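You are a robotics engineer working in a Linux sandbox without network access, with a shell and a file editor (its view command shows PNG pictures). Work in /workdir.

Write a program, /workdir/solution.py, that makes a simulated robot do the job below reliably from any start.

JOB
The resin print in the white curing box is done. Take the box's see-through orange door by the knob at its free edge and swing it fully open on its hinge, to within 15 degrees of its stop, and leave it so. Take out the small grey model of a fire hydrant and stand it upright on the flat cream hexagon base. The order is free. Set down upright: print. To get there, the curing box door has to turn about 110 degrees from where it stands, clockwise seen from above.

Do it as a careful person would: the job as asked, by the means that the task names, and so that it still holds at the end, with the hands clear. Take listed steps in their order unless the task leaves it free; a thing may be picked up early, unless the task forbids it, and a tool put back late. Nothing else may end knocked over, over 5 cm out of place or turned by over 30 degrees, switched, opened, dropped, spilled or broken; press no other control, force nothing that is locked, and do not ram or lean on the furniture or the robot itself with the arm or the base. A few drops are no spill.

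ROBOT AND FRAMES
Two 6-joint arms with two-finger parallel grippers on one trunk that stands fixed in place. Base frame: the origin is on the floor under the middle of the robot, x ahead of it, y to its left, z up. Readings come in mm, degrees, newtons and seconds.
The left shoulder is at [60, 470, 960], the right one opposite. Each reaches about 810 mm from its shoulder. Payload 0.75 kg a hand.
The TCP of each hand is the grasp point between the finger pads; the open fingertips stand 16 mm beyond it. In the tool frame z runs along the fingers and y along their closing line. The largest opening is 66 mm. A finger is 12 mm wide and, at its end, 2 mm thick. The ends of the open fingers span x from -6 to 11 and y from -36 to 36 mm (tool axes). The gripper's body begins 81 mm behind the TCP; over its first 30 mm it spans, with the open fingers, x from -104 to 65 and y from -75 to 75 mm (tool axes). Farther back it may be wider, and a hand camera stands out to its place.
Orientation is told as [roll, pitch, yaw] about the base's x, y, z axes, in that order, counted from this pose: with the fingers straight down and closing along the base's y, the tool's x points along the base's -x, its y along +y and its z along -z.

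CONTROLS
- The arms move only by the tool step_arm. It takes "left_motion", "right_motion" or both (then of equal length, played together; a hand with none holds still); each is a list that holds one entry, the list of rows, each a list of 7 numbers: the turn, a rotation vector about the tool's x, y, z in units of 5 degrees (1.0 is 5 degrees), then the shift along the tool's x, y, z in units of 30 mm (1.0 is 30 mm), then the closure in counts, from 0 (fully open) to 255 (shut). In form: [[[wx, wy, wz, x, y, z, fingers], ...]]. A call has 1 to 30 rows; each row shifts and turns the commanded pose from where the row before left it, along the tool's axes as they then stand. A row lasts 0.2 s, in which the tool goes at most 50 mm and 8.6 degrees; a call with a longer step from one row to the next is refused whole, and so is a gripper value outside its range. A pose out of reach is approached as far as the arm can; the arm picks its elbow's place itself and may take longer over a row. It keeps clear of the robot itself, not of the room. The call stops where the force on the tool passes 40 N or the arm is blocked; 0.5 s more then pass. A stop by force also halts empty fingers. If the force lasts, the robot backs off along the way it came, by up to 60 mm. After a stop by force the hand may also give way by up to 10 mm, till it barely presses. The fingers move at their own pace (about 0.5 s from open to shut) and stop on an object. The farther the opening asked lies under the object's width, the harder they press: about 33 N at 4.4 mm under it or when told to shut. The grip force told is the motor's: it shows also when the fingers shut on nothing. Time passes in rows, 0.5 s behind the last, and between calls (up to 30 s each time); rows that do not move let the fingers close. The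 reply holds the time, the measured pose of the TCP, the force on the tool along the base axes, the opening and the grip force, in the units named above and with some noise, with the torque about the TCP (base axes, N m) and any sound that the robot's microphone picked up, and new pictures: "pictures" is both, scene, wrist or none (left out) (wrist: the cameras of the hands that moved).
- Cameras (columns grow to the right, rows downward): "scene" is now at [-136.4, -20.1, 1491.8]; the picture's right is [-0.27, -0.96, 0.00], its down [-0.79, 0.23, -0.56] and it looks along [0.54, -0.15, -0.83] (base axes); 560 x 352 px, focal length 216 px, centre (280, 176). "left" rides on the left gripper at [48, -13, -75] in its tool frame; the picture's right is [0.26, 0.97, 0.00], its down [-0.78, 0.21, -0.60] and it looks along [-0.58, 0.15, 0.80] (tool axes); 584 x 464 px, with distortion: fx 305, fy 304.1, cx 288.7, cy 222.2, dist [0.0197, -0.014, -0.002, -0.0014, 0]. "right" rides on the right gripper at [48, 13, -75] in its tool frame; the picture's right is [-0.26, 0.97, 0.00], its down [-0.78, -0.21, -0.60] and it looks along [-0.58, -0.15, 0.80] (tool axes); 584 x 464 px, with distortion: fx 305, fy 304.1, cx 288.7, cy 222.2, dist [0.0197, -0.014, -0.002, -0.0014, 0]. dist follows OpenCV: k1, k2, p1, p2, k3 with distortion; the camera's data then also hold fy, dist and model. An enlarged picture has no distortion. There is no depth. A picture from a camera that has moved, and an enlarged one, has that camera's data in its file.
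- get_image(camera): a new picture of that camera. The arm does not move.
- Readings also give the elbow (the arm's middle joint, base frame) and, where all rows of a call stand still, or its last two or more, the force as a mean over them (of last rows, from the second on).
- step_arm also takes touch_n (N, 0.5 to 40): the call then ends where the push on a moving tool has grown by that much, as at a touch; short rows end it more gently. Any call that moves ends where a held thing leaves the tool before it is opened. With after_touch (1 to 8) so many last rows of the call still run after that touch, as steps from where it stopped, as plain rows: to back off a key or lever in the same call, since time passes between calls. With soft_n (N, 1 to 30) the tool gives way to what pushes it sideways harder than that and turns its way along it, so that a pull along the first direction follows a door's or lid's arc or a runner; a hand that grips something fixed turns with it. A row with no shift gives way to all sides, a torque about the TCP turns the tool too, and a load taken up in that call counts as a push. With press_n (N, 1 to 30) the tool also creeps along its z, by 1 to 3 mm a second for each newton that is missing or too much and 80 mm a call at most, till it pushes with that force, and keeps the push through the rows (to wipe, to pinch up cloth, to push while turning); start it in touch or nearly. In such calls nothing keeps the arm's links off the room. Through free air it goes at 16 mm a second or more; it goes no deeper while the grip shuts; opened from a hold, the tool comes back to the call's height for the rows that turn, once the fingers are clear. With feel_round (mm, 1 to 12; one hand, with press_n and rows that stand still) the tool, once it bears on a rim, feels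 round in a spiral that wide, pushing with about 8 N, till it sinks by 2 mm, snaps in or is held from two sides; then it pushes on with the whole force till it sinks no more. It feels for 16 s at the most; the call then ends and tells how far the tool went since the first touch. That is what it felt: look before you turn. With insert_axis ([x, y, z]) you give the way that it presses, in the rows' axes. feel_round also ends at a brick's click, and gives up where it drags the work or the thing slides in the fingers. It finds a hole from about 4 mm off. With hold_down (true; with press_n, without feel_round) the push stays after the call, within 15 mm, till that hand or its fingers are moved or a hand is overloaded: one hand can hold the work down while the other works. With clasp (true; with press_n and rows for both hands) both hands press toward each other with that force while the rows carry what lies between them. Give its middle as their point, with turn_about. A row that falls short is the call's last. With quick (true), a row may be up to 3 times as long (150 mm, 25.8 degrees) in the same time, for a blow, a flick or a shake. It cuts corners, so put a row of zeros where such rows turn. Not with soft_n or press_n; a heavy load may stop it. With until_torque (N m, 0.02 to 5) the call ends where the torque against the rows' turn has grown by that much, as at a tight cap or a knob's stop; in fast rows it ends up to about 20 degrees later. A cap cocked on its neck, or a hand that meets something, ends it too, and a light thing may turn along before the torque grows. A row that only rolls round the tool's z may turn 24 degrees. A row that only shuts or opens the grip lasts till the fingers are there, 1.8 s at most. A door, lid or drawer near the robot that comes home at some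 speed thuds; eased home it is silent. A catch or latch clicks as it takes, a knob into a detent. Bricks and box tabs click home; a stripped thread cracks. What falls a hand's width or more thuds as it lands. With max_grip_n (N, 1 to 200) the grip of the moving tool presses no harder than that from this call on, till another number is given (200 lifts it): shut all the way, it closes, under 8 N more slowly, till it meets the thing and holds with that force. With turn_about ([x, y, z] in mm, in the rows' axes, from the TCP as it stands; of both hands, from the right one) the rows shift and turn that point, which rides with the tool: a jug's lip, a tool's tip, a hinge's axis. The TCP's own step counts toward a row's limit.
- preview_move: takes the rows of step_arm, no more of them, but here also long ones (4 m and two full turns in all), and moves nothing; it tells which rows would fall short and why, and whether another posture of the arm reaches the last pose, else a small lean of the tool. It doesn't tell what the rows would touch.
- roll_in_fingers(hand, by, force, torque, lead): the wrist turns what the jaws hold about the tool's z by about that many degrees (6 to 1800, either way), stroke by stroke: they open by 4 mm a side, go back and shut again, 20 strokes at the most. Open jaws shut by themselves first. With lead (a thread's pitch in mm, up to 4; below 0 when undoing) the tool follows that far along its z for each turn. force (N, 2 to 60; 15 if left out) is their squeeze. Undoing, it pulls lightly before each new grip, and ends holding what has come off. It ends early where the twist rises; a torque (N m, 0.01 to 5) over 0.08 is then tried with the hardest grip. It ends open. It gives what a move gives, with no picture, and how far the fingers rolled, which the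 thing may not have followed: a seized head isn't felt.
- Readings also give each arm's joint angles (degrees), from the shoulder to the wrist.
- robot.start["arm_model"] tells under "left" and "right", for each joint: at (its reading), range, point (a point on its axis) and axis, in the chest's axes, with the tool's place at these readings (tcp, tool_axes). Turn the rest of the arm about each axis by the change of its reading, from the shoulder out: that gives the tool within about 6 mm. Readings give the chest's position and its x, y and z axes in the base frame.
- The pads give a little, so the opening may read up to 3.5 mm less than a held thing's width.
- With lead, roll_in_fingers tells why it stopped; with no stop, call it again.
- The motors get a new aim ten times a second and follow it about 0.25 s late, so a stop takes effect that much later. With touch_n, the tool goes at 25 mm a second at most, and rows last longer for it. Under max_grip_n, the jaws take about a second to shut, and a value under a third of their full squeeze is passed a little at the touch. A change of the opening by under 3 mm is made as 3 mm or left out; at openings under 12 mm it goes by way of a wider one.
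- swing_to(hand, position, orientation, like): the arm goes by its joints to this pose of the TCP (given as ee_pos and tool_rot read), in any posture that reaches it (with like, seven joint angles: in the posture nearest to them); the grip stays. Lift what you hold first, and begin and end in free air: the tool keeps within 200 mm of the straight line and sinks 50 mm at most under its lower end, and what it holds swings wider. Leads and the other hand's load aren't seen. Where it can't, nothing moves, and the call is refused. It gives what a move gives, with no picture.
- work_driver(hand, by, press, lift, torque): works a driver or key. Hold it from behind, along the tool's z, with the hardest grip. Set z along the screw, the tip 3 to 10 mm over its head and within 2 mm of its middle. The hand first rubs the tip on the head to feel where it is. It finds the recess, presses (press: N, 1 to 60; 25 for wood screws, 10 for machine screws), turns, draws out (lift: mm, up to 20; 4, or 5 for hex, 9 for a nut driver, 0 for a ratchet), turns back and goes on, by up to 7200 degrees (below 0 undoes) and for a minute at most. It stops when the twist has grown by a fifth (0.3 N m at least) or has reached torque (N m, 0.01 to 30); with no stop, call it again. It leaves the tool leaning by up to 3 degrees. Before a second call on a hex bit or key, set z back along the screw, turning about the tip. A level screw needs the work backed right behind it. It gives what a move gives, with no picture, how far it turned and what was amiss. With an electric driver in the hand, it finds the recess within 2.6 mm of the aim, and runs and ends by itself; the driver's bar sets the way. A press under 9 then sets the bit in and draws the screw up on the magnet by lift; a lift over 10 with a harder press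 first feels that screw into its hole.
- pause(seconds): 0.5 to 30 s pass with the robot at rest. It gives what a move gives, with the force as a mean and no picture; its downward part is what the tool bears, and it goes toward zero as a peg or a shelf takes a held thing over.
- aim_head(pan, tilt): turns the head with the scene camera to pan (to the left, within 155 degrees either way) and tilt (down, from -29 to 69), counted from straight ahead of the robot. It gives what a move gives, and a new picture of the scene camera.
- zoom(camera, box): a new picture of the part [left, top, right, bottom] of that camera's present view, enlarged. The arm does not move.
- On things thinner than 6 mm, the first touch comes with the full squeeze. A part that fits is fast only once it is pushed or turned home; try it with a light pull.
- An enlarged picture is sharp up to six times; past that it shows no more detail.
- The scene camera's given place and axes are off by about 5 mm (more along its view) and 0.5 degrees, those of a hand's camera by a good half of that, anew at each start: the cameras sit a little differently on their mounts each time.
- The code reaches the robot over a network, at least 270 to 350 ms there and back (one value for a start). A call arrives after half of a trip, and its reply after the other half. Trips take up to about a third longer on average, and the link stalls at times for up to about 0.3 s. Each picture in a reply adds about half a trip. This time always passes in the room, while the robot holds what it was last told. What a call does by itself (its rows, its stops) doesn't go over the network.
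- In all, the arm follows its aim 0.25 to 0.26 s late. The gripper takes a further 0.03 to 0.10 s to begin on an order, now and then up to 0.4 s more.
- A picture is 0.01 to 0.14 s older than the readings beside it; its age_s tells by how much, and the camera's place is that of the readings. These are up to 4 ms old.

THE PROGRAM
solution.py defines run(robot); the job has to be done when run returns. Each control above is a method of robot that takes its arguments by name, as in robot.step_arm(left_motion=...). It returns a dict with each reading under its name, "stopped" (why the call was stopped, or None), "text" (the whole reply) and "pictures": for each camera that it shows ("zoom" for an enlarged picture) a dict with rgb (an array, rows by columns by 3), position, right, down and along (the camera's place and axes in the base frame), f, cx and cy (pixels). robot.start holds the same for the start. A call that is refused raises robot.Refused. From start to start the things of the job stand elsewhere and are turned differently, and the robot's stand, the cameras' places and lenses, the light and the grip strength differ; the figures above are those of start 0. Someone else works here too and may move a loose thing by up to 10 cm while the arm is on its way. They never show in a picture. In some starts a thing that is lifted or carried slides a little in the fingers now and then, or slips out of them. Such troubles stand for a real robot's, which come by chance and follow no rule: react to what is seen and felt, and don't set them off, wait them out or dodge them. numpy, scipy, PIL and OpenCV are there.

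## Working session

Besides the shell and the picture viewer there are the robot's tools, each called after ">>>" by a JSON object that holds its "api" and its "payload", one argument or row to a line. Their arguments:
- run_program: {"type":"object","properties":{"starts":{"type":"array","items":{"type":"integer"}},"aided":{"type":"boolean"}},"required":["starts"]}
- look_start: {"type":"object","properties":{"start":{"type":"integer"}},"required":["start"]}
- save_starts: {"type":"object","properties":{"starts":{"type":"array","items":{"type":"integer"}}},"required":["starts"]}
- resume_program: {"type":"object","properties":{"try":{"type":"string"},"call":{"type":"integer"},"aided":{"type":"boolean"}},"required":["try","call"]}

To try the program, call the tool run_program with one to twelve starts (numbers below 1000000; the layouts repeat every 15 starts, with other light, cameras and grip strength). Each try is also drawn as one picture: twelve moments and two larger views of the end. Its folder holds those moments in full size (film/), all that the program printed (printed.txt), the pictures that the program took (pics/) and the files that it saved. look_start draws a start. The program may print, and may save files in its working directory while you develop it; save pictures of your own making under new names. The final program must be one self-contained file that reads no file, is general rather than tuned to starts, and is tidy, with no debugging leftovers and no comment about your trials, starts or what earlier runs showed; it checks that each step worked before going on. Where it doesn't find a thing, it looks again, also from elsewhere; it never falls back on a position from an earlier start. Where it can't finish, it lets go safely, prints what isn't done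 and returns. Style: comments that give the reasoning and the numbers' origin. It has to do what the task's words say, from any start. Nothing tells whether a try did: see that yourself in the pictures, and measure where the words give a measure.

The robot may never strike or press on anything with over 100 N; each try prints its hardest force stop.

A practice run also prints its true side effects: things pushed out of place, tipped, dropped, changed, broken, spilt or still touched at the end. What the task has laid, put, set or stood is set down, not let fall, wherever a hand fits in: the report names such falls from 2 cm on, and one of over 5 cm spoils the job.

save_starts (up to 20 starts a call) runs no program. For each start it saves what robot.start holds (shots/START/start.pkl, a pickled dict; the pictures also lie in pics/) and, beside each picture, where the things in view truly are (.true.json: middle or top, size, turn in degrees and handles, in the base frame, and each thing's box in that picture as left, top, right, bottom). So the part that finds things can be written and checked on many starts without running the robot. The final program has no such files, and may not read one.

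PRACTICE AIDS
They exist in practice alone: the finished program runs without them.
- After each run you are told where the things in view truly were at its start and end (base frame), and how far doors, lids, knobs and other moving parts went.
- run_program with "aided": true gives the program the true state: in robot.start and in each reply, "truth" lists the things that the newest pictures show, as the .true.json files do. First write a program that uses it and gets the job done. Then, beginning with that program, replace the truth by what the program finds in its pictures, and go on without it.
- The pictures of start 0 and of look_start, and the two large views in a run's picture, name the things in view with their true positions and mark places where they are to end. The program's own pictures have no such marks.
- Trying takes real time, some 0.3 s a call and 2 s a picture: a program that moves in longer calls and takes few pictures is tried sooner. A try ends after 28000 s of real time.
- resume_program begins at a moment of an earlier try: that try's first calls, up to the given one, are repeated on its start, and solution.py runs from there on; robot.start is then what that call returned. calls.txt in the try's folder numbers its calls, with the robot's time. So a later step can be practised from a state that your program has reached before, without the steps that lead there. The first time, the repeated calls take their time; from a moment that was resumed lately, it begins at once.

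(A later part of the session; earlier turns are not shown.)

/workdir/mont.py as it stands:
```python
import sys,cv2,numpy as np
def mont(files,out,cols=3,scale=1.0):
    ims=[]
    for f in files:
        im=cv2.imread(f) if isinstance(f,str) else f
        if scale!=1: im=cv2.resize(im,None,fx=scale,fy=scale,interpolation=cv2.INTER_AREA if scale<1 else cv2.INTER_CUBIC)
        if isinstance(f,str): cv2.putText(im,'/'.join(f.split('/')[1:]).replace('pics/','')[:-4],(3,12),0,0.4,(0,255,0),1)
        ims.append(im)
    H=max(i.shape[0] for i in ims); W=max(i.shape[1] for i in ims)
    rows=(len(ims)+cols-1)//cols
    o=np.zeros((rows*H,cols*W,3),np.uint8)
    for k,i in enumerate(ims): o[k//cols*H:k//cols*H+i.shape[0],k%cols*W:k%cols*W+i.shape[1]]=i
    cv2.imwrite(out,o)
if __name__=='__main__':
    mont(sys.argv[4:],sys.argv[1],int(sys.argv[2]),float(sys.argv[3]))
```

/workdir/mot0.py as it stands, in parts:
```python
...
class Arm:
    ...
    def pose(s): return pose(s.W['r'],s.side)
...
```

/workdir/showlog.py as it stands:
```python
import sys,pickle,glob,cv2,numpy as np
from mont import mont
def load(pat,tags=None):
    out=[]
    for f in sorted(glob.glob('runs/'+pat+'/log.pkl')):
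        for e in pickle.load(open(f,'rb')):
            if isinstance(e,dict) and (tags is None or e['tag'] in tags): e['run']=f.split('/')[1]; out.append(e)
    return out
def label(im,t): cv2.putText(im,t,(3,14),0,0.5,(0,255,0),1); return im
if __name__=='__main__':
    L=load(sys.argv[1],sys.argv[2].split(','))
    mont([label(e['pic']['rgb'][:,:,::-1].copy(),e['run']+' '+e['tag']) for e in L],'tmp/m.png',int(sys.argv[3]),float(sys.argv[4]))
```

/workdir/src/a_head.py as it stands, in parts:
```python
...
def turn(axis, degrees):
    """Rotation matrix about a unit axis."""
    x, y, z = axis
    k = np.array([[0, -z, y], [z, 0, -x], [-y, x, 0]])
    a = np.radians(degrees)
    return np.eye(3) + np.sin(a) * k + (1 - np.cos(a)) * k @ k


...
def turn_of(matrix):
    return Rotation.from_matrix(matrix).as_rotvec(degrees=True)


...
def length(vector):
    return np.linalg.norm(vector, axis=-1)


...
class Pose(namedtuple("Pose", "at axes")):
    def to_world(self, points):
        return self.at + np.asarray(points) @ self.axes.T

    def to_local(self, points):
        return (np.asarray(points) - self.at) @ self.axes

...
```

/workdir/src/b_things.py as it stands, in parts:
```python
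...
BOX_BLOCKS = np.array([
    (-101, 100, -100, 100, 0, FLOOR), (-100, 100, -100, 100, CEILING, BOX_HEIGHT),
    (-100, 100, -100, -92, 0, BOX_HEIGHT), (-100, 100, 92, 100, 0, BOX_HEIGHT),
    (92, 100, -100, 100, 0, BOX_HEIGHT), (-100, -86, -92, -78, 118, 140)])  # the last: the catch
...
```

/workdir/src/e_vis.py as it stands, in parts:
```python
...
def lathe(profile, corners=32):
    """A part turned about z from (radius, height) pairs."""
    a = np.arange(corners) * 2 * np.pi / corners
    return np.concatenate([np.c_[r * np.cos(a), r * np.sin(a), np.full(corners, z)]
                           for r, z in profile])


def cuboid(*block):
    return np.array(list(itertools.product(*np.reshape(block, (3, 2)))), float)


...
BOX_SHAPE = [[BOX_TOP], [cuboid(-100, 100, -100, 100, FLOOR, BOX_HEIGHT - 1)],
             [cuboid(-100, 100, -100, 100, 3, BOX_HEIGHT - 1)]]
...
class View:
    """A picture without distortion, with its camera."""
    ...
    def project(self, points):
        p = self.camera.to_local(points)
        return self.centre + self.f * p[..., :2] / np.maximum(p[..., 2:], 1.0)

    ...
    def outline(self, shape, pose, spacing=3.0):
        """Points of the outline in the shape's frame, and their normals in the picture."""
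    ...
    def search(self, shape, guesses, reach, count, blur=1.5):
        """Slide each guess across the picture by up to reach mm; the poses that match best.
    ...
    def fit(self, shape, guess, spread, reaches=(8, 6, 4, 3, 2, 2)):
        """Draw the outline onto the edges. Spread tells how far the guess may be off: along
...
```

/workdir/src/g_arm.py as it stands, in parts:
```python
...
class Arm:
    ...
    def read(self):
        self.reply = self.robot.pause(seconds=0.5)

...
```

>>> {"api": "run_program", "payload": {
  "starts": [3,6],
  "aided": true
}}

```text
start 3: the program ran to its end; ended at 113 s after 63 calls; force stops 0; side effects: none; picture: runs/008_start3/film.png
truly, at the start (base frame, mm): curing box door middle [509.0, -63.0, 906.0], turned to 0.0 degrees (shut 0.0, open 110.0); bare hexagon base middle [660.0, -188.0, 767.0], turned -44.0 degrees; curing box middle [580.0, 14.0, 877.0], turned 45.0 degrees; start key middle [551.0, -99.0, 793.0], slid to -0.0 (shut 0.0, open 2.0)
truly, at the end (base frame, mm): curing box door middle [346.0, -40.0, 906.0], turned to 105.4 degrees (shut 0.0, open 110.0); hydrant print middle [581.0, 41.0, 851.0], turned 46.0 degrees; bare hexagon base middle [660.0, -188.0, 767.0], turned -44.0 degrees; curing plate middle [580.0, 14.0, 821.0], turned to -0.1 degrees (shut 0.0, open 360.0); curing box middle [579.0, 14.0, 877.0], turned 45.0 degrees
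truly, parts that move: curing box door turns from 0 (shut) to 110 (open) degrees: 0 at the start, 0 to 105.4 on the way, 105.4 at the end; start key slides from 0 (shut) to 2 (open) mm: -0 at the start, -0 to -0 on the way, -0 at the end; shaker switch turns from -9 (shut) to 9 (open) degrees: -9 at the start, -9 to -9 on the way, -9 at the end; shaker cup slides from 0 (shut) to 4 (open) mm: -0 at the start, -0 to -0 on the way, -0 at the end; turntable switch turns from -9 (shut) to 9 (open) degrees: -9 at the start, -9 to -9 on the way, -9 at the end; curing plate turns from 0 (shut) to 360 (open) degrees: 0 at the start, -0.1 to 0 on the way, -0.1 at the end
0  14 -36  41] op 18.8
  r t=40.8 at [ 399.5 -173.2  909.2] err [ 1.2 -4.8 -0.8] [-0.6 -0.1 -0.6] F [ -3.3 -12.6   5.4] q [ 58  15 133  59 -49  19] op 18.8
  r t=45.0 at [ 334.9 -194.4  924.6] err [-0.9 -4.9 -9.5] [-1.2  0.7 -0.1] F [ 6.1  9.9 -8.5] q [ 68   6 142  70 -53  15] op 66.0
  r t=53.1 at [ 398.4 -615.3 1329.9] err [0.5 4.7 0.9] [ 0.7 -0.4  0.7] F [10.8  1.5  6.2] q [  1 -26 113  71 -53  15] op 66.0
door 50.7 box [579.0, 14.0, 877.0] 45.0
Swing(side='right', tilt=50, twist=15, goal=104, joints=array([ 59.7,  -0.5, 121.8, -51.5,  39.9, 106.2]))
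  r t=65.0 at [ 347.  -171.4  958.2] err [-2.8  1.4  1.4] [ 0.1 -0.3  0.3] F [0.6 2.1 6.6] q [ 60  -1 122 -52  40 107] op 66.0
  knob 0.97 [ 0.8 -2.6 -0.3]
  r t=68.1 at [ 378.8 -168.5  921.8] err [-1.5  0.9 -1.4] [-0.1  0.1  0.5] F [-7.1 -9.1  3.3] q [ 56   6 121 -57  33 110] op 66.0
  knob 0.98 [-0.8 -1.1  1.2]
  r t=70.6 at [ 397.  -166.6  904.7] err [ 1.   0.6 -1.3] [ 0.1  0.1 -0.1] F [-8.3 -8.2  2.8] q [ 53  11 119 -61  31 113] op 66.0
  knob 0.98 [ 0.1 -0.4  0.3]
  in tool [-0.5 -0.6 -1.8]
  grip 18.4
  r t=75.4 at [ 344.  -145.4  904.6] err [-2.9 -0.  -0.7] [ 0.6  0.7 -0.6] F [ -4.7 -14.8   1.7] q [ 66  15 113 -53  52 129] op 18.4
  r t=77.7 at [ 301.2 -110.4  904.3] err [-0.3  0.  -0.3] [ 0.8  0.1 -0.3] F [  3.5 -11.9   0.1] q [ 74  24  98 -44  71 141] op 18.4
  r t=79.9 at [271.9 -63.3 904.2] err [ 0.5  0.8 -0.1] [ 0.7  0.1 -0.3] F [  1.7 -15.8   0. ] q [ 77  37  74 -36  91 149] op 18.4
  r t=84.4 at [233.  -30.8 954.4] err [-4.1  1.4 -2.1] [-0.2  1.   0.6] F [ -2.3 -21.4  -2.7] q [ 82  39  60 -34 104 144] op 66.0
  r t=92.2 at [ 238.3 -577.8 1109.2] err [-1.6  1.4  1.5] [ 0.1 -0.4  0.1] F [10.1  1.6  6.3] q [  0 -27 114 -34 104 145] op 66.0
door 105.4 box [579.0, 14.0, 877.0] 45.0
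{'name': 'hydrant print', 'centre': [543.0, -20.0, 851.0], 'size': [44.0, 40.0, 57.0], 'yaw': 45.0, 'tilt': 0, 'foot_top_z': [823.0, 880.0]} [-49.5   1.4  91. ]
1.4178608057871571 [ 36.8  18.7 116.9 121.3  17.4  46.8] 10
  r t=105.0 at [ 444.9 -118.8  900.9] err [0.9 0.2 4.9] [ 0.2 -0.8  0.2] F [2.7 1.  4.8] q [ 37  18 117 122  17  46] op 66.0
  r t=107.5 at [491.6 -69.2 866.6] err [-1.9  0.3 -4.4] [-0.6  0.   0.2] F [-9.  -9.3  4.6] q [ 38  32 100 111  15  58] op 66.0
  r t=110.0 at [510.3 -51.8 866.2] err [-0.9  0.  -1.8] [-0.1  0.3  0.4] F [-10.2  -8.1   6.4] q [38 36 93 99 14 71] op 66.0
  r t=112.6 at [495.6 -72.  854.2] err [  2.1  -2.5 -16.8] [-0.8  1.3 -0.8] F [12.2 10.7 -8.3] q [ 38  33 100 112  14  58] op 66.0

start 6: the program ran to its end; ended at 114 s after 63 calls; force stops 0; side effects: none; picture: runs/008_start6/film.png
truly, at the start (base frame, mm): curing box door middle [465.0, -104.0, 906.0], turned to 0.0 degrees (shut 0.0, open 110.0); bare hexagon base middle [506.0, -349.0, 767.0], turned 138.0 degrees; curing box middle [570.0, -100.0, 877.0], turned 0.0 degrees
truly, at the end (base frame, mm): curing box door middle [366.0, 22.0, 906.0], turned to 102.2 degrees (shut 0.0, open 110.0); hydrant print middle [520.0, -98.0, 851.0], turned 0.0 degrees; start key middle [470.0, -160.0, 793.0], slid to -0.0 (shut 0.0, open 2.0); curing plate middle [570.0, -100.0, 821.0], turned to 0.1 degrees (shut 0.0, open 360.0); curing box middle [570.0, -100.0, 877.0], turned 0.0 degrees; rough round base middle [660.0, -295.0, 764.0], turned 0.0 degrees; unpainted plaque middle [665.0, -370.0, 762.0], turned -84.0 degrees
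truly, parts that move: curing box door turns from 0 (shut) to 110 (open) degrees: 0 at the start, 0 to 102.2 on the way, 102.2 at the end; shaker switch turns from -9 (shut) to 9 (open) degrees: -9 at the start, -9 to -9 on the way, -9 at the end; shaker cup slides from 0 (shut) to 4 (open) mm: -0 at the start, -0 to -0 on the way, -0 at the end; start key slides from 0 (shut) to 2 (open) mm: -0 at the start, -0 to -0 on the way, -0 at the end; turntable switch turns from -9 (shut) to 9 (open) degrees: -9 at the start, -9 to -9 on the way, -9 at the end; curing plate turns from 0 (shut) to 360 (open) degrees: 0.1 at the start, 0.1 to 0.1 on the way, 0.1 at the end
 [ 72  27 102 -57  70 143] op 18.0
  r t=38.5 at [306.7 -85.3 893. ] err [ 3.1 -0.1 -0.2] [ 0.1 -0.2  0.1] F [  0.2 -15.7   1.9] q [ 75  39  79 -45  90 146] op 18.0
  r t=42.5 at [261.1 -50.7 932.2] err [-0.5 -0.7 -2.5] [-0.3  0.4 -0.2] F [ -2.8 -21.8   0.1] q [ 81  41  66 -43 102 143] op 66.0
  r t=50.5 at [ 246.7 -602.9 1123.4] err [ 0.5 -0.5 -1. ] [0.2 0.6 0.1] F [10.8  1.5  5.7] q [  0 -26 113 -43 102 142] op 66.0
door 52.4 box [570.0, -100.0, 877.0] 0.0
Swing(side='left', tilt=30, twist=45, goal=104, joints=array([-85.5,  30.3,  98.7, -85.5, -50.5, 105.1]))
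  l t=65.9 at [259.6 -58.  929.6] err [ 3.9  0.6 -0.1] [-0.1 -0.3  0.5] F [ 0.8 -4.4  4.7] q [-85  31  98 -85 -51 105] op 66.0
  knob 0.89 [5.8 6.3 1.5]
  l t=68.9 at [298.7 -74.3 915.1] err [ 0.7 -0.8 -0.2] [ 0.2  0.1 -0.1] F [-3.6 16.8  3.5] q [-80  35  93 -83 -46 106] op 66.0
  knob 0.95 [ 0.3 -1.8  0.1]
  l t=71.8 at [317.5 -87.  905.3] err [-0.9  0.  -1.3] [ 0.4 -0.3 -0.3] F [-4.9 14.   3.7] q [-78  39  89 -82 -45 107] op 66.0
  knob 0.96 [-0.1 -0.8  0.3]
  in tool [-1.5  1.3  0.6]
  grip 18.3
  l t=77.2 at [298.8 -41.5 907.6] err [-0.1 -3.7  1.5] [-0.5 -0.8 -0.3] F [  3.4 -14.2   3.3] q [-73  27 111 -45 -35  79] op 18.3
  l t=79.4 at [292.1   7.9 908.8] err [-2.3 -3.8  1.2] [-0.4 -0.1 -0.5] F [  2.9 -12.1   1.9] q [-62  20 125   5 -34  46] op 18.3
  l t=81.7 at [299.6  56.3 909.2] err [-4.  -3.7  0.4] [-0.5  0.1 -1.1] F [-10.5   4.1   2. ] q [-46  18 129  52 -45  21] op 18.3
  l t=85.5 at [293.4 125.9 921. ] err [ -1.4   1.5 -11.1] [ 0.9  1.  -0.5] F [ 9.4 -8.4 -7.2] q [-37   9 139  63 -49  17] op 66.0
  l t=91.2 at [ 402.8  334.3 1347.3] err [-5.6 -1.7  3.6] [-0.  -0.5 -0.2] F [10.4 -1.7  5.8] q [  0 -27 114  63 -49  17] op 66.0
door 102.2 box [570.0, -100.0, 877.0] 0.0
{'name': 'hydrant print', 'centre': [520.0, -98.0, 851.0], 'size': [44.0, 40.0, 57.0], 'yaw': 0.0, 'tilt': 0, 'foot_top_z': [823.0, 880.0]} [-50.   2.  91.]
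1.4191418685122947 [ 63.8  19.4 115.8 -87.9  38.1 -59.4] 15
  r t=105.7 at [377.5 -93.5 898. ] err [-2.5  4.5  2. ] [ 0.1 -0.2  0.7] F [2.3 0.8 4. ] q [ 64  19 115 -88  38 -60] op 66.0
  r t=108.1 at [447.3 -95.9 871.6] err [-2.7  2.1  0.6] [0.4 0.1 0.5] F [ -8.3 -10.4   3.7] q [ 55  27 108 -95  31 -58] op 66.0
  r t=111.0 at [476.9 -99.  866.3] err [ 1.9 -1.  -1.7] [ 0.1 -0.2 -0.5] F [-10.2  -9.    5.5] q [ 52  30 104 -95  30 -61] op 66.0
  r t=113.8 at [ 447.7 -102.   853.1] err [ -2.3  -4.  -17.9] [-1.   1.5 -0.5] F [ 9.8 12.5 -8.5] q [ 55  29 108 -94  32 -58] op 66.0
```

```bash
cd /workdir; python3 showlog.py '008*' hyd70,hyd40,print 3 1
```

```text
(no output)
```

View /workdir/tmp/m.png

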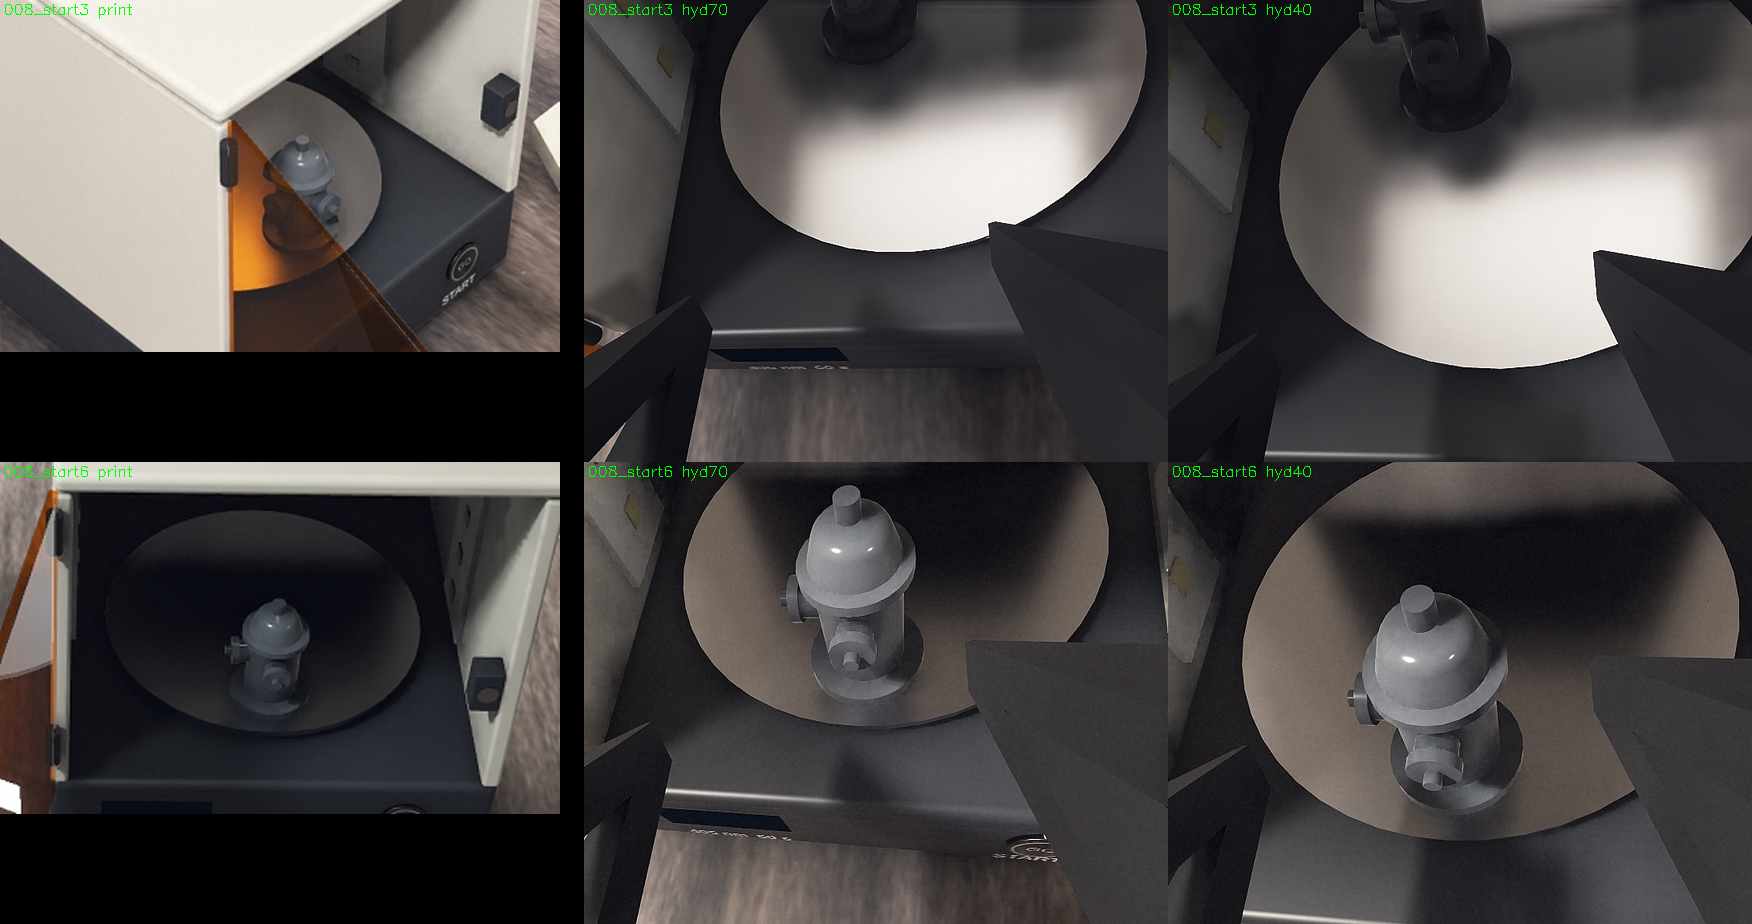

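```bash
cd /workdir; cat > lib.py <<'EOF'
import sys,pickle,glob,time
from showlog import load,label
from mont import mont
import os
for f in ['a_head.py','b_things.py','c_kin.py','d_plan.py','e_vis.py','f_find.py']:
    if os.path.exists('/workdir/src/'+f): exec(compile(open('/workdir/src/'+f).read(),f,'exec'))
np.set_printoptions(precision=1,suppress=True,linewidth=200)
def canvas(v,s=1,gamma=1):
    im=cv2.resize(v.rgb[:,:,::-1].copy(),None,fx=s,fy=s,interpolation=cv2.INTER_CUBIC)
    return (255*(im/255.)**gamma).astype(np.uint8)
def dots(im,v,P,s=1,col=(0,255,0),r=3):
    for u in np.atleast_2d(v.project(P)):
        if abs(u).max()<5000: cv2.circle(im,(int(round(u[0]*s*4-2)),int(round(u[1]*s*4-2))),r,col,-1,cv2.LINE_AA,2)
    return im
def show(im,v,shape,pose,s=1,col=(0,255,0),sp=5): return dots(im,v,pose.to_world(v.outline(shape,pose,sp/s)[0]),s,col)
def wire(im,v,pose,b,s=1,col=(0,255,0)):
    C=cuboid(*b)
    for i in range(8):
        for j in range(i):
            if bin(i^j).count('1')==1 and length(C[i]-C[j])>0: dots(im,v,pose.to_world(np.linspace(C[i],C[j],int(length(C[i]-C[j])/2)+2)),s,col,2)
def tbox(e):
    o=e['truth']['curing box']; return Pose(np.array([*o['centre'][:2],760.]),turn(Z,o['yaw']))
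def hit(v,pose,u,axis,val):
    o=pose.to_local(v.camera.at); d=pose.axes.T@v.camera.axes@np.r_[(np.array(u)-v.centre)/v.f,1]
    return o+d*(val-o[axis])/d[axis]
EOF
cat > an6.py <<'EOF'
from lib import *
ims=[]
for run in ('008_start6','008_start3'):
    L=load(run,['door','print','box'])
    e=L[0]; v=View(e['pic']); box=tbox(e)
    f=v.fit(BOX_SHAPE,v.search(BOX_SHAPE,[box],20,1)[0],np.array([10,10,10,1,1,1])); print(f.quality,f.pose.at-box.at,turn_of(f.pose.axes@box.axes.T))
    e=L[-1]; v=View(e['pic']); s=2.2
    im=canvas(v,s,0.6)
    for b in BOX_BLOCKS: wire(im,v,f.pose,b,s)
    dots(im,v,f.pose.to_world(lathe([(75,63)],90)),s,(0,0,255))
    ims.append(im[:,:1232] if run.endswith('6') else im[:,300:])
    pickle.dump(tuple(f.pose),open(f'tmp/{run}_box.pkl','wb'))
cv2.imwrite('tmp/m.png',np.hstack(ims))
EOF
python3 an6.py
```

```text
0.768324607329843 [ 6.1  3.3 -4.4] [ 0.3 -0.8 -0.6]
0.7849872773536896 [-1.9 -5.2 -3. ] [-0.1 -0.4 -0.3]
```

View /workdir/tmp/m.png

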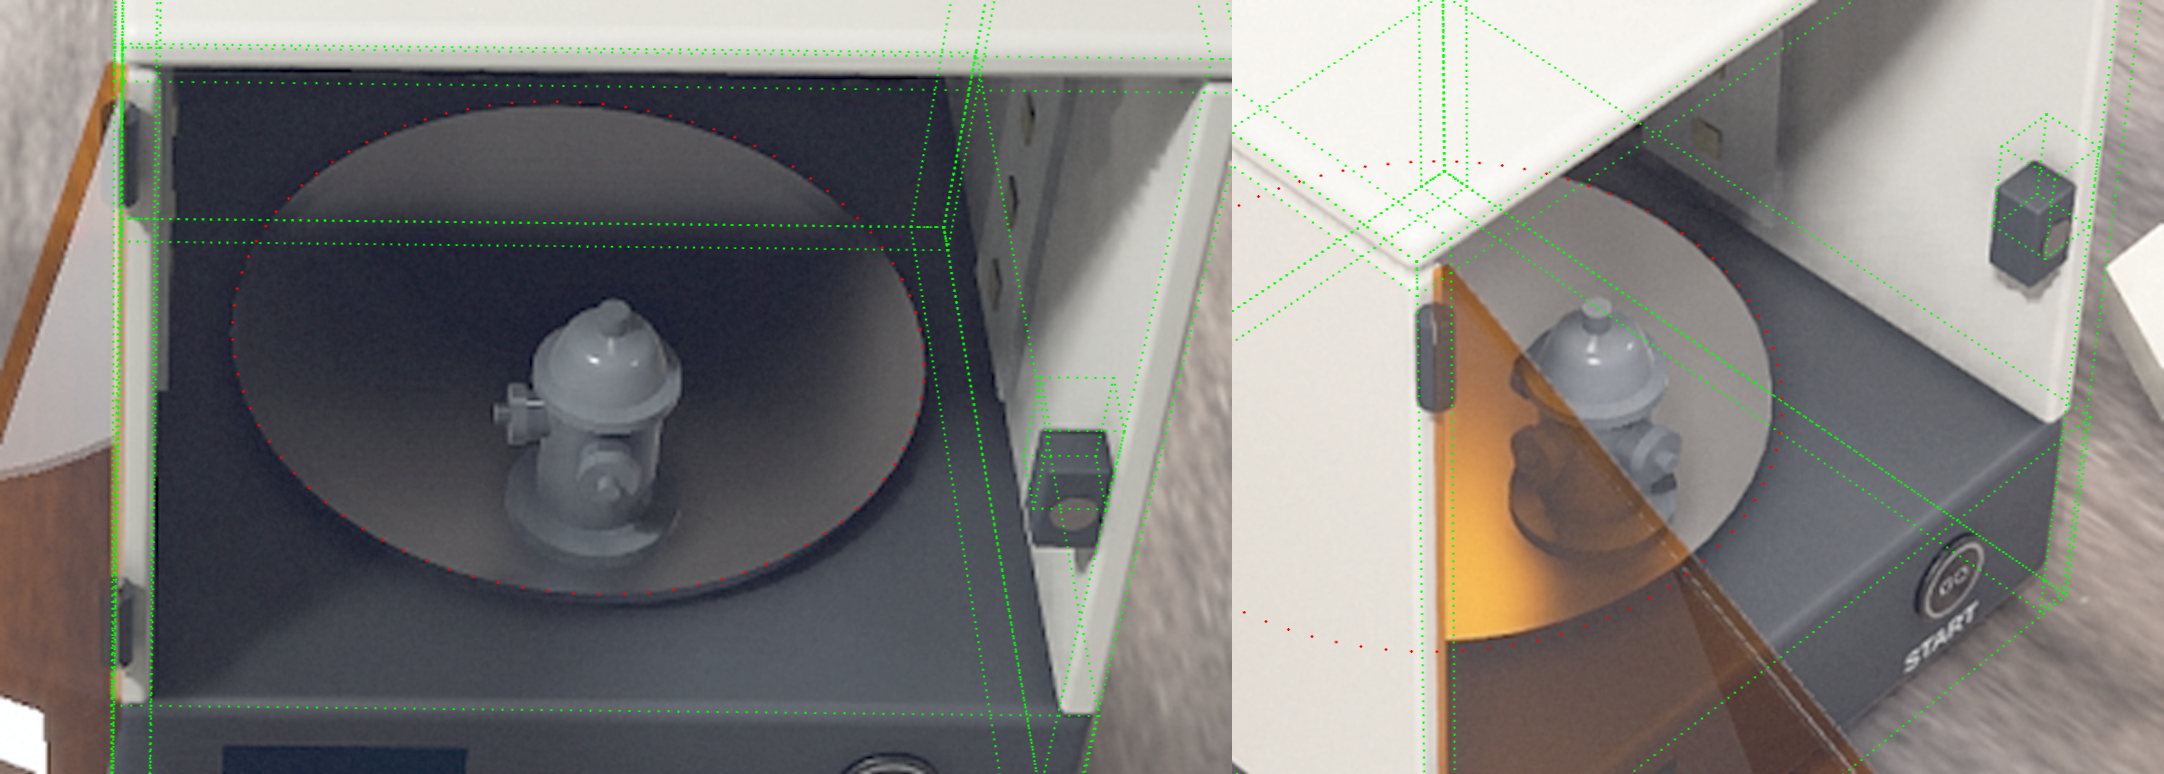

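```bash
cd /workdir; ls; ls src runs; cat src/a_head.py src/b_things.py src/c_kin.py
```

```text
an1.py
an2.py
an3.py
an4.py
an5.py
an6.py
lib.py
lib0.py
mont.py
mot0.py
pics
runs
shots
showlog.py
solution.py
src
start0
tmp
vis0.py
runs:
002_start1
003_start0
004_start0
005_start1
005_start2
006_start2
007_start0
007_start2
008_start3
008_start6

src:
a_head.py
b_things.py
c_kin.py
d_plan.py
dev.py
e_vis.py
g_arm.py
x1.py
"""Open the curing box by its knob and stand the hydrant print on the hexagon base.

The head camera finds the things and checks each result; it is good to about 1 cm. The hands lie
up to 2 cm from where they are read, so every grasp and the setting down are aimed by the hand's
own camera. All things are found by fitting the outline of their known shape to a picture.
Lengths are in mm, angles in degrees, forces in N.
"""
import itertools
from collections import namedtuple

import cv2
import numpy as np
from scipy.ndimage import map_coordinates
from scipy.spatial.transform import Rotation

X, Y, Z = np.eye(3)


class Trouble(Exception):
    """A step did not work."""


def turn(axis, degrees):
    """Rotation matrix about a unit axis."""
    x, y, z = axis
    k = np.array([[0, -z, y], [z, 0, -x], [-y, x, 0]])
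    a = np.radians(degrees)
    return np.eye(3) + np.sin(a) * k + (1 - np.cos(a)) * k @ k


def turn_by(vector):
    return Rotation.from_rotvec(vector, degrees=True).as_matrix()


def turn_of(matrix):
    return Rotation.from_matrix(matrix).as_rotvec(degrees=True)


def wrap(degrees):
    return (degrees + 180) % 360 - 180


def bearing(vector):
    return np.degrees(np.arctan2(vector[1], vector[0]))


def length(vector):
    return np.linalg.norm(vector, axis=-1)


# A rigid placement: origin, and axes as columns.
class Pose(namedtuple("Pose", "at axes")):
    def to_world(self, points):
        return self.at + np.asarray(points) @ self.axes.T

    def to_local(self, points):
        return (np.asarray(points) - self.at) @ self.axes

    def shifted(self, by):
        return Pose(self.at + by, self.axes)

    def backed(self, by):
        return self.shifted(-by * self.axes[:, 2])

    def times(self, local):
        return Pose(self.to_world(local.at), self.axes @ local.axes)

    def inverse(self):
        return Pose(-self.at @ self.axes, self.axes.T)


# ---------------------------------------------------------------------------------------------
# The things' shapes, measured in enlarged pictures.
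# The box's frame stands on the table under its middle; x points in through the door, y to the
# hinge's side. The door's frame has the same axes when shut and stands on the hinge's line.
# ---------------------------------------------------------------------------------------------
BOX_HALF, BOX_HEIGHT = 100.0, 235.0
FLOOR, CEILING, PLATE = 57.0, 227.0, 63.0  # heights of the chamber's floor, roof and turntable
HINGE = np.array([-104.0, 99.0, 0.0])
KNOB = np.array([-22.0, -177.0, 145.0])  # middle of the knob's head, door frame
DOOR_STOP = 110.0
# Blocks as (x from, x to, y from, y to, z from, z to).
BOX_BLOCKS = np.array([
    (-101, 100, -100, 100, 0, FLOOR), (-100, 100, -100, 100, CEILING, BOX_HEIGHT),
    (-100, 100, -100, -92, 0, BOX_HEIGHT), (-100, 100, 92, 100, 0, BOX_HEIGHT),
    (92, 100, -100, 100, 0, BOX_HEIGHT), (-100, -86, -92, -78, 118, 140)])  # the last: the catch
DOOR_BLOCKS = np.array([(-2, 2, -205, 0, FLOOR, BOX_HEIGHT), (-27, 0, -188, -166, 134, 156)])


def door_pose(box, angle):
    return box.times(Pose(HINGE, turn(Z, -angle)))


# ---------------------------------------------------------------------------------------------
# The arm's kinematics, from robot.start["arm_model"]. Joints: waist, shoulder, elbow, forearm
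# roll, wrist pitch, wrist roll, all counted as on the right arm.
# ---------------------------------------------------------------------------------------------
SHOULDER = {"left": np.array([60.0, 470.0, 960.0]), "right": np.array([60.0, -470.0, 960.0])}
JOINT_SIGNS = {"left": np.array([-1, 1, 1, -1, 1, -1]), "right": np.ones(6)}
UPPER_ARM, UPPER_ARM_LEAN, FOREARM, HAND = 305.85, 11.23, 300.0, 199.7
FINGERS_AHEAD = np.array([[0.0, 0, 1], [0, 1, 0], [-1, 0, 0]])  # tool axes, pointing along x
FINGERS_DOWN = np.diag([-1.0, 1, -1])  # tool axes at a reading of [0, 0, 0]
# Plans keep 6 to 10 degrees inside the joints' ranges, which leaves room to correct by sight. The
# elbow stays well bent: on a stretched arm friction alone reads nearly as a 40 N force stop.
JOINTS_LOW = np.array([-100, -95, 38, -165, -96, -165])
JOINTS_HIGH = np.array([100, 64, 168, 165, 117, 165])
WRIST_BEND = 12  # a straighter wrist has to spin its forearm for small turns of the hand
TRAVEL_HEIGHT = 1270  # a wrist this high keeps the hand, 216 mm long, over a box on a table


def hand_axes(heading, tilt, roll=0.0):
    """Fingers point along heading and tilt down; at roll 0 the hand's camera is underneath."""
    return turn(Z, heading) @ turn(Y, tilt) @ FINGERS_AHEAD @ turn(Z, roll)


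def forward(side, q):
    """The tool's pose, the wrist and the elbow."""
    plane = turn(Z, q[0])
    elbow = SHOULDER[side] + plane @ turn(Y, q[1] + UPPER_ARM_LEAN) @ Z * UPPER_ARM
    forearm = plane @ turn(Y, q[1] + q[2] - 90)
    wrist = elbow + forearm[:, 0] * FOREARM
    axes = forearm @ turn(X, q[3]) @ turn(Y, q[4]) @ turn(X, q[5]) @ FINGERS_AHEAD
    return Pose(wrist + axes[:, 2] * HAND, axes), wrist, elbow


def arm_joints(side, wrist):
    """Waist, shoulder and elbow for a place of the wrist; out of reach, the arm is stretched."""
    w = wrist - SHOULDER[side]
    d = length(w)
    rise = np.degrees(np.arcsin(w[2] / d))
    upper, fore = (np.degrees(np.arccos(np.clip((a * a + d * d - b * b) / (2 * a * d), -1, 1)))
                   for a, b in ((UPPER_ARM, FOREARM), (FOREARM, UPPER_ARM)))
    return np.array([bearing(w), 90 - rise - upper - UPPER_ARM_LEAN, upper + fore + UPPER_ARM_LEAN])


def postures(side, pose):
    """The two sets of joints for a pose: with the wrist bent one way and the other."""
    arm = arm_joints(side, pose.at - pose.axes[:, 2] * HAND)
    m = (turn(Z, arm[0]) @ turn(Y, arm[1] + arm[2] - 90)).T @ pose.axes @ FINGERS_AHEAD.T
    a, b, c = np.degrees([np.arctan2(m[1, 0], -m[2, 0]), np.arccos(np.clip(m[0, 0], -1, 1)),
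                          np.arctan2(m[0, 1], m[0, 2])])
    return np.r_[arm, a, b, c], np.r_[arm, wrap(a + 180), -b, wrap(c + 180)]


def joint_path(side, poses, q):
    """Joints along the poses, going on from q without a jump: the rolls may leave their range."""
    path = []
    for pose in poses:
        q = q + min((wrap(other - q) for other in postures(side, pose)), key=length)
        path.append(q)
    return path


def line(a, b, step=10.0):
    """Poses on the straight way from a to b, without a; a degree counts as 5.5 mm."""
    spin = turn_of(a.axes.T @ b.axes)
    n = int(max(length(b.at - a.at), 5.5 * length(spin)) / step) + 1
    return [Pose(a.at + (b.at - a.at) * k / n, a.axes @ turn_by(spin * k / n))
            for k in range(1, n + 1)]


def joint_line(a, b, step=2.5):
    return list(np.linspace(a, b, int(np.abs(b - a).max() / step) + 2)[1:])


def raised(side, q):
    """The same joints with the wrist lifted to travel height, drawn in as far as that needs."""
    out = forward(side, q)[1] - SHOULDER[side]
    out[:2] *= min(1.0, 450 / length(out[:2]))
    out[2] = TRAVEL_HEIGHT - SHOULDER[side][2]
    return np.r_[arm_joints(side, SHOULDER[side] + out), q[3:]]


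def parked(side, q):
    """The same wrist joints with the arm drawn in before its shoulder, out of the head's view."""
    wrist = np.array([280.0, SHOULDER[side][1], TRAVEL_HEIGHT])
    return np.r_[arm_joints(side, wrist), q[3:]]


def joint_room(path):
    """Degrees left to the nearest planning limit along a path."""
    q = np.array(path)
    return min((q - JOINTS_LOW).min(), (JOINTS_HIGH - q).min(), np.abs(q[:, 4]).min() - WRIST_BEND)


# ---------------------------------------------------------------------------------------------
# Clearance between the arm and the things.
# ---------------------------------------------------------------------------------------------
def block_points(block, spacing=18.0):
    sides = [np.linspace(a, b, int((b - a) / spacing) + 2) for a, b in np.reshape(block, (3, 2))]
    return np.array(list(itertools.product(*sides)))


# The open hand in the tool's frame, measured in side views of it. The fingers' ends are kept
# apart, as they have to come close to what they take.
HAND_POINTS = np.concatenate([block_points(block) for block in (
    (-27, 27, 38, 62, -72, -42), (-27, 27, -62, -38, -72, -42),  # roots of the fingers
    (-17, 17, 35, 48, -42, -20), (-17, 17, -48, -35, -42, -20),  # their middles
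    (-20, 20, -75, 75, -96, -72),  # rail
    (20, 65, -25, 25, -92, -68),  # hand camera
    (-36, 27, -28, 28, -215, -96),  # motor and wrist
    (-85, -36, -22, 22, -134, -104), (-108, -85, -22, 22, -120, -94))])  # mount on the far side
FINGER_ENDS = np.concatenate([block_points((-6, 11, y, y, -10, 16)) for y in (-36, 36)])
FOREARM_RADIUS = 45.0
PLATFORM = np.array([(-400, 180, -700, 700, 0, 835)])  # the slab that the arms stand on
ORIGIN = Pose(np.zeros(3), np.eye(3))


def obstacles(box, angle):
    """(frame, blocks) of all that the arm could meet, with the door at that angle."""
    table = np.array([(-2000, 2000, -2000, 2000, -50, 0)])
    return [(ORIGIN, PLATFORM), (box, table), (box, BOX_BLOCKS), (door_pose(box, angle), DOOR_BLOCKS)]


def distance(points, things):
    """From the nearest of the points to the nearest block; 0 inside one."""
    nearest = np.inf
    for frame, blocks in things:
        p = frame.to_local(points)[:, None]
        outside = np.maximum(np.maximum(blocks[:, 0::2] - p, p - blocks[:, 1::2]), 0)
        nearest = min(nearest, length(outside).min())
    return nearest


def clearance(side, path, things, with_ends=True):
    limbs = [forward(side, q) for q in path]
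    points = np.r_[HAND_POINTS, FINGER_ENDS] if with_ends else HAND_POINTS
    hand = np.concatenate([tool.to_world(points) for tool, _, _ in limbs])
    forearm = np.concatenate([np.linspace(wrist, elbow, 10) for _, wrist, elbow in limbs])
    return min(distance(hand, things), distance(forearm, things) - FOREARM_RADIUS)


def way_up(side, q):
    """Sparse joints from q to the parked posture, for checking the way that Arm.park takes."""
    high = raised(side, q)
    return joint_line(q, high) + joint_line(high, parked(side, q), 8)
```

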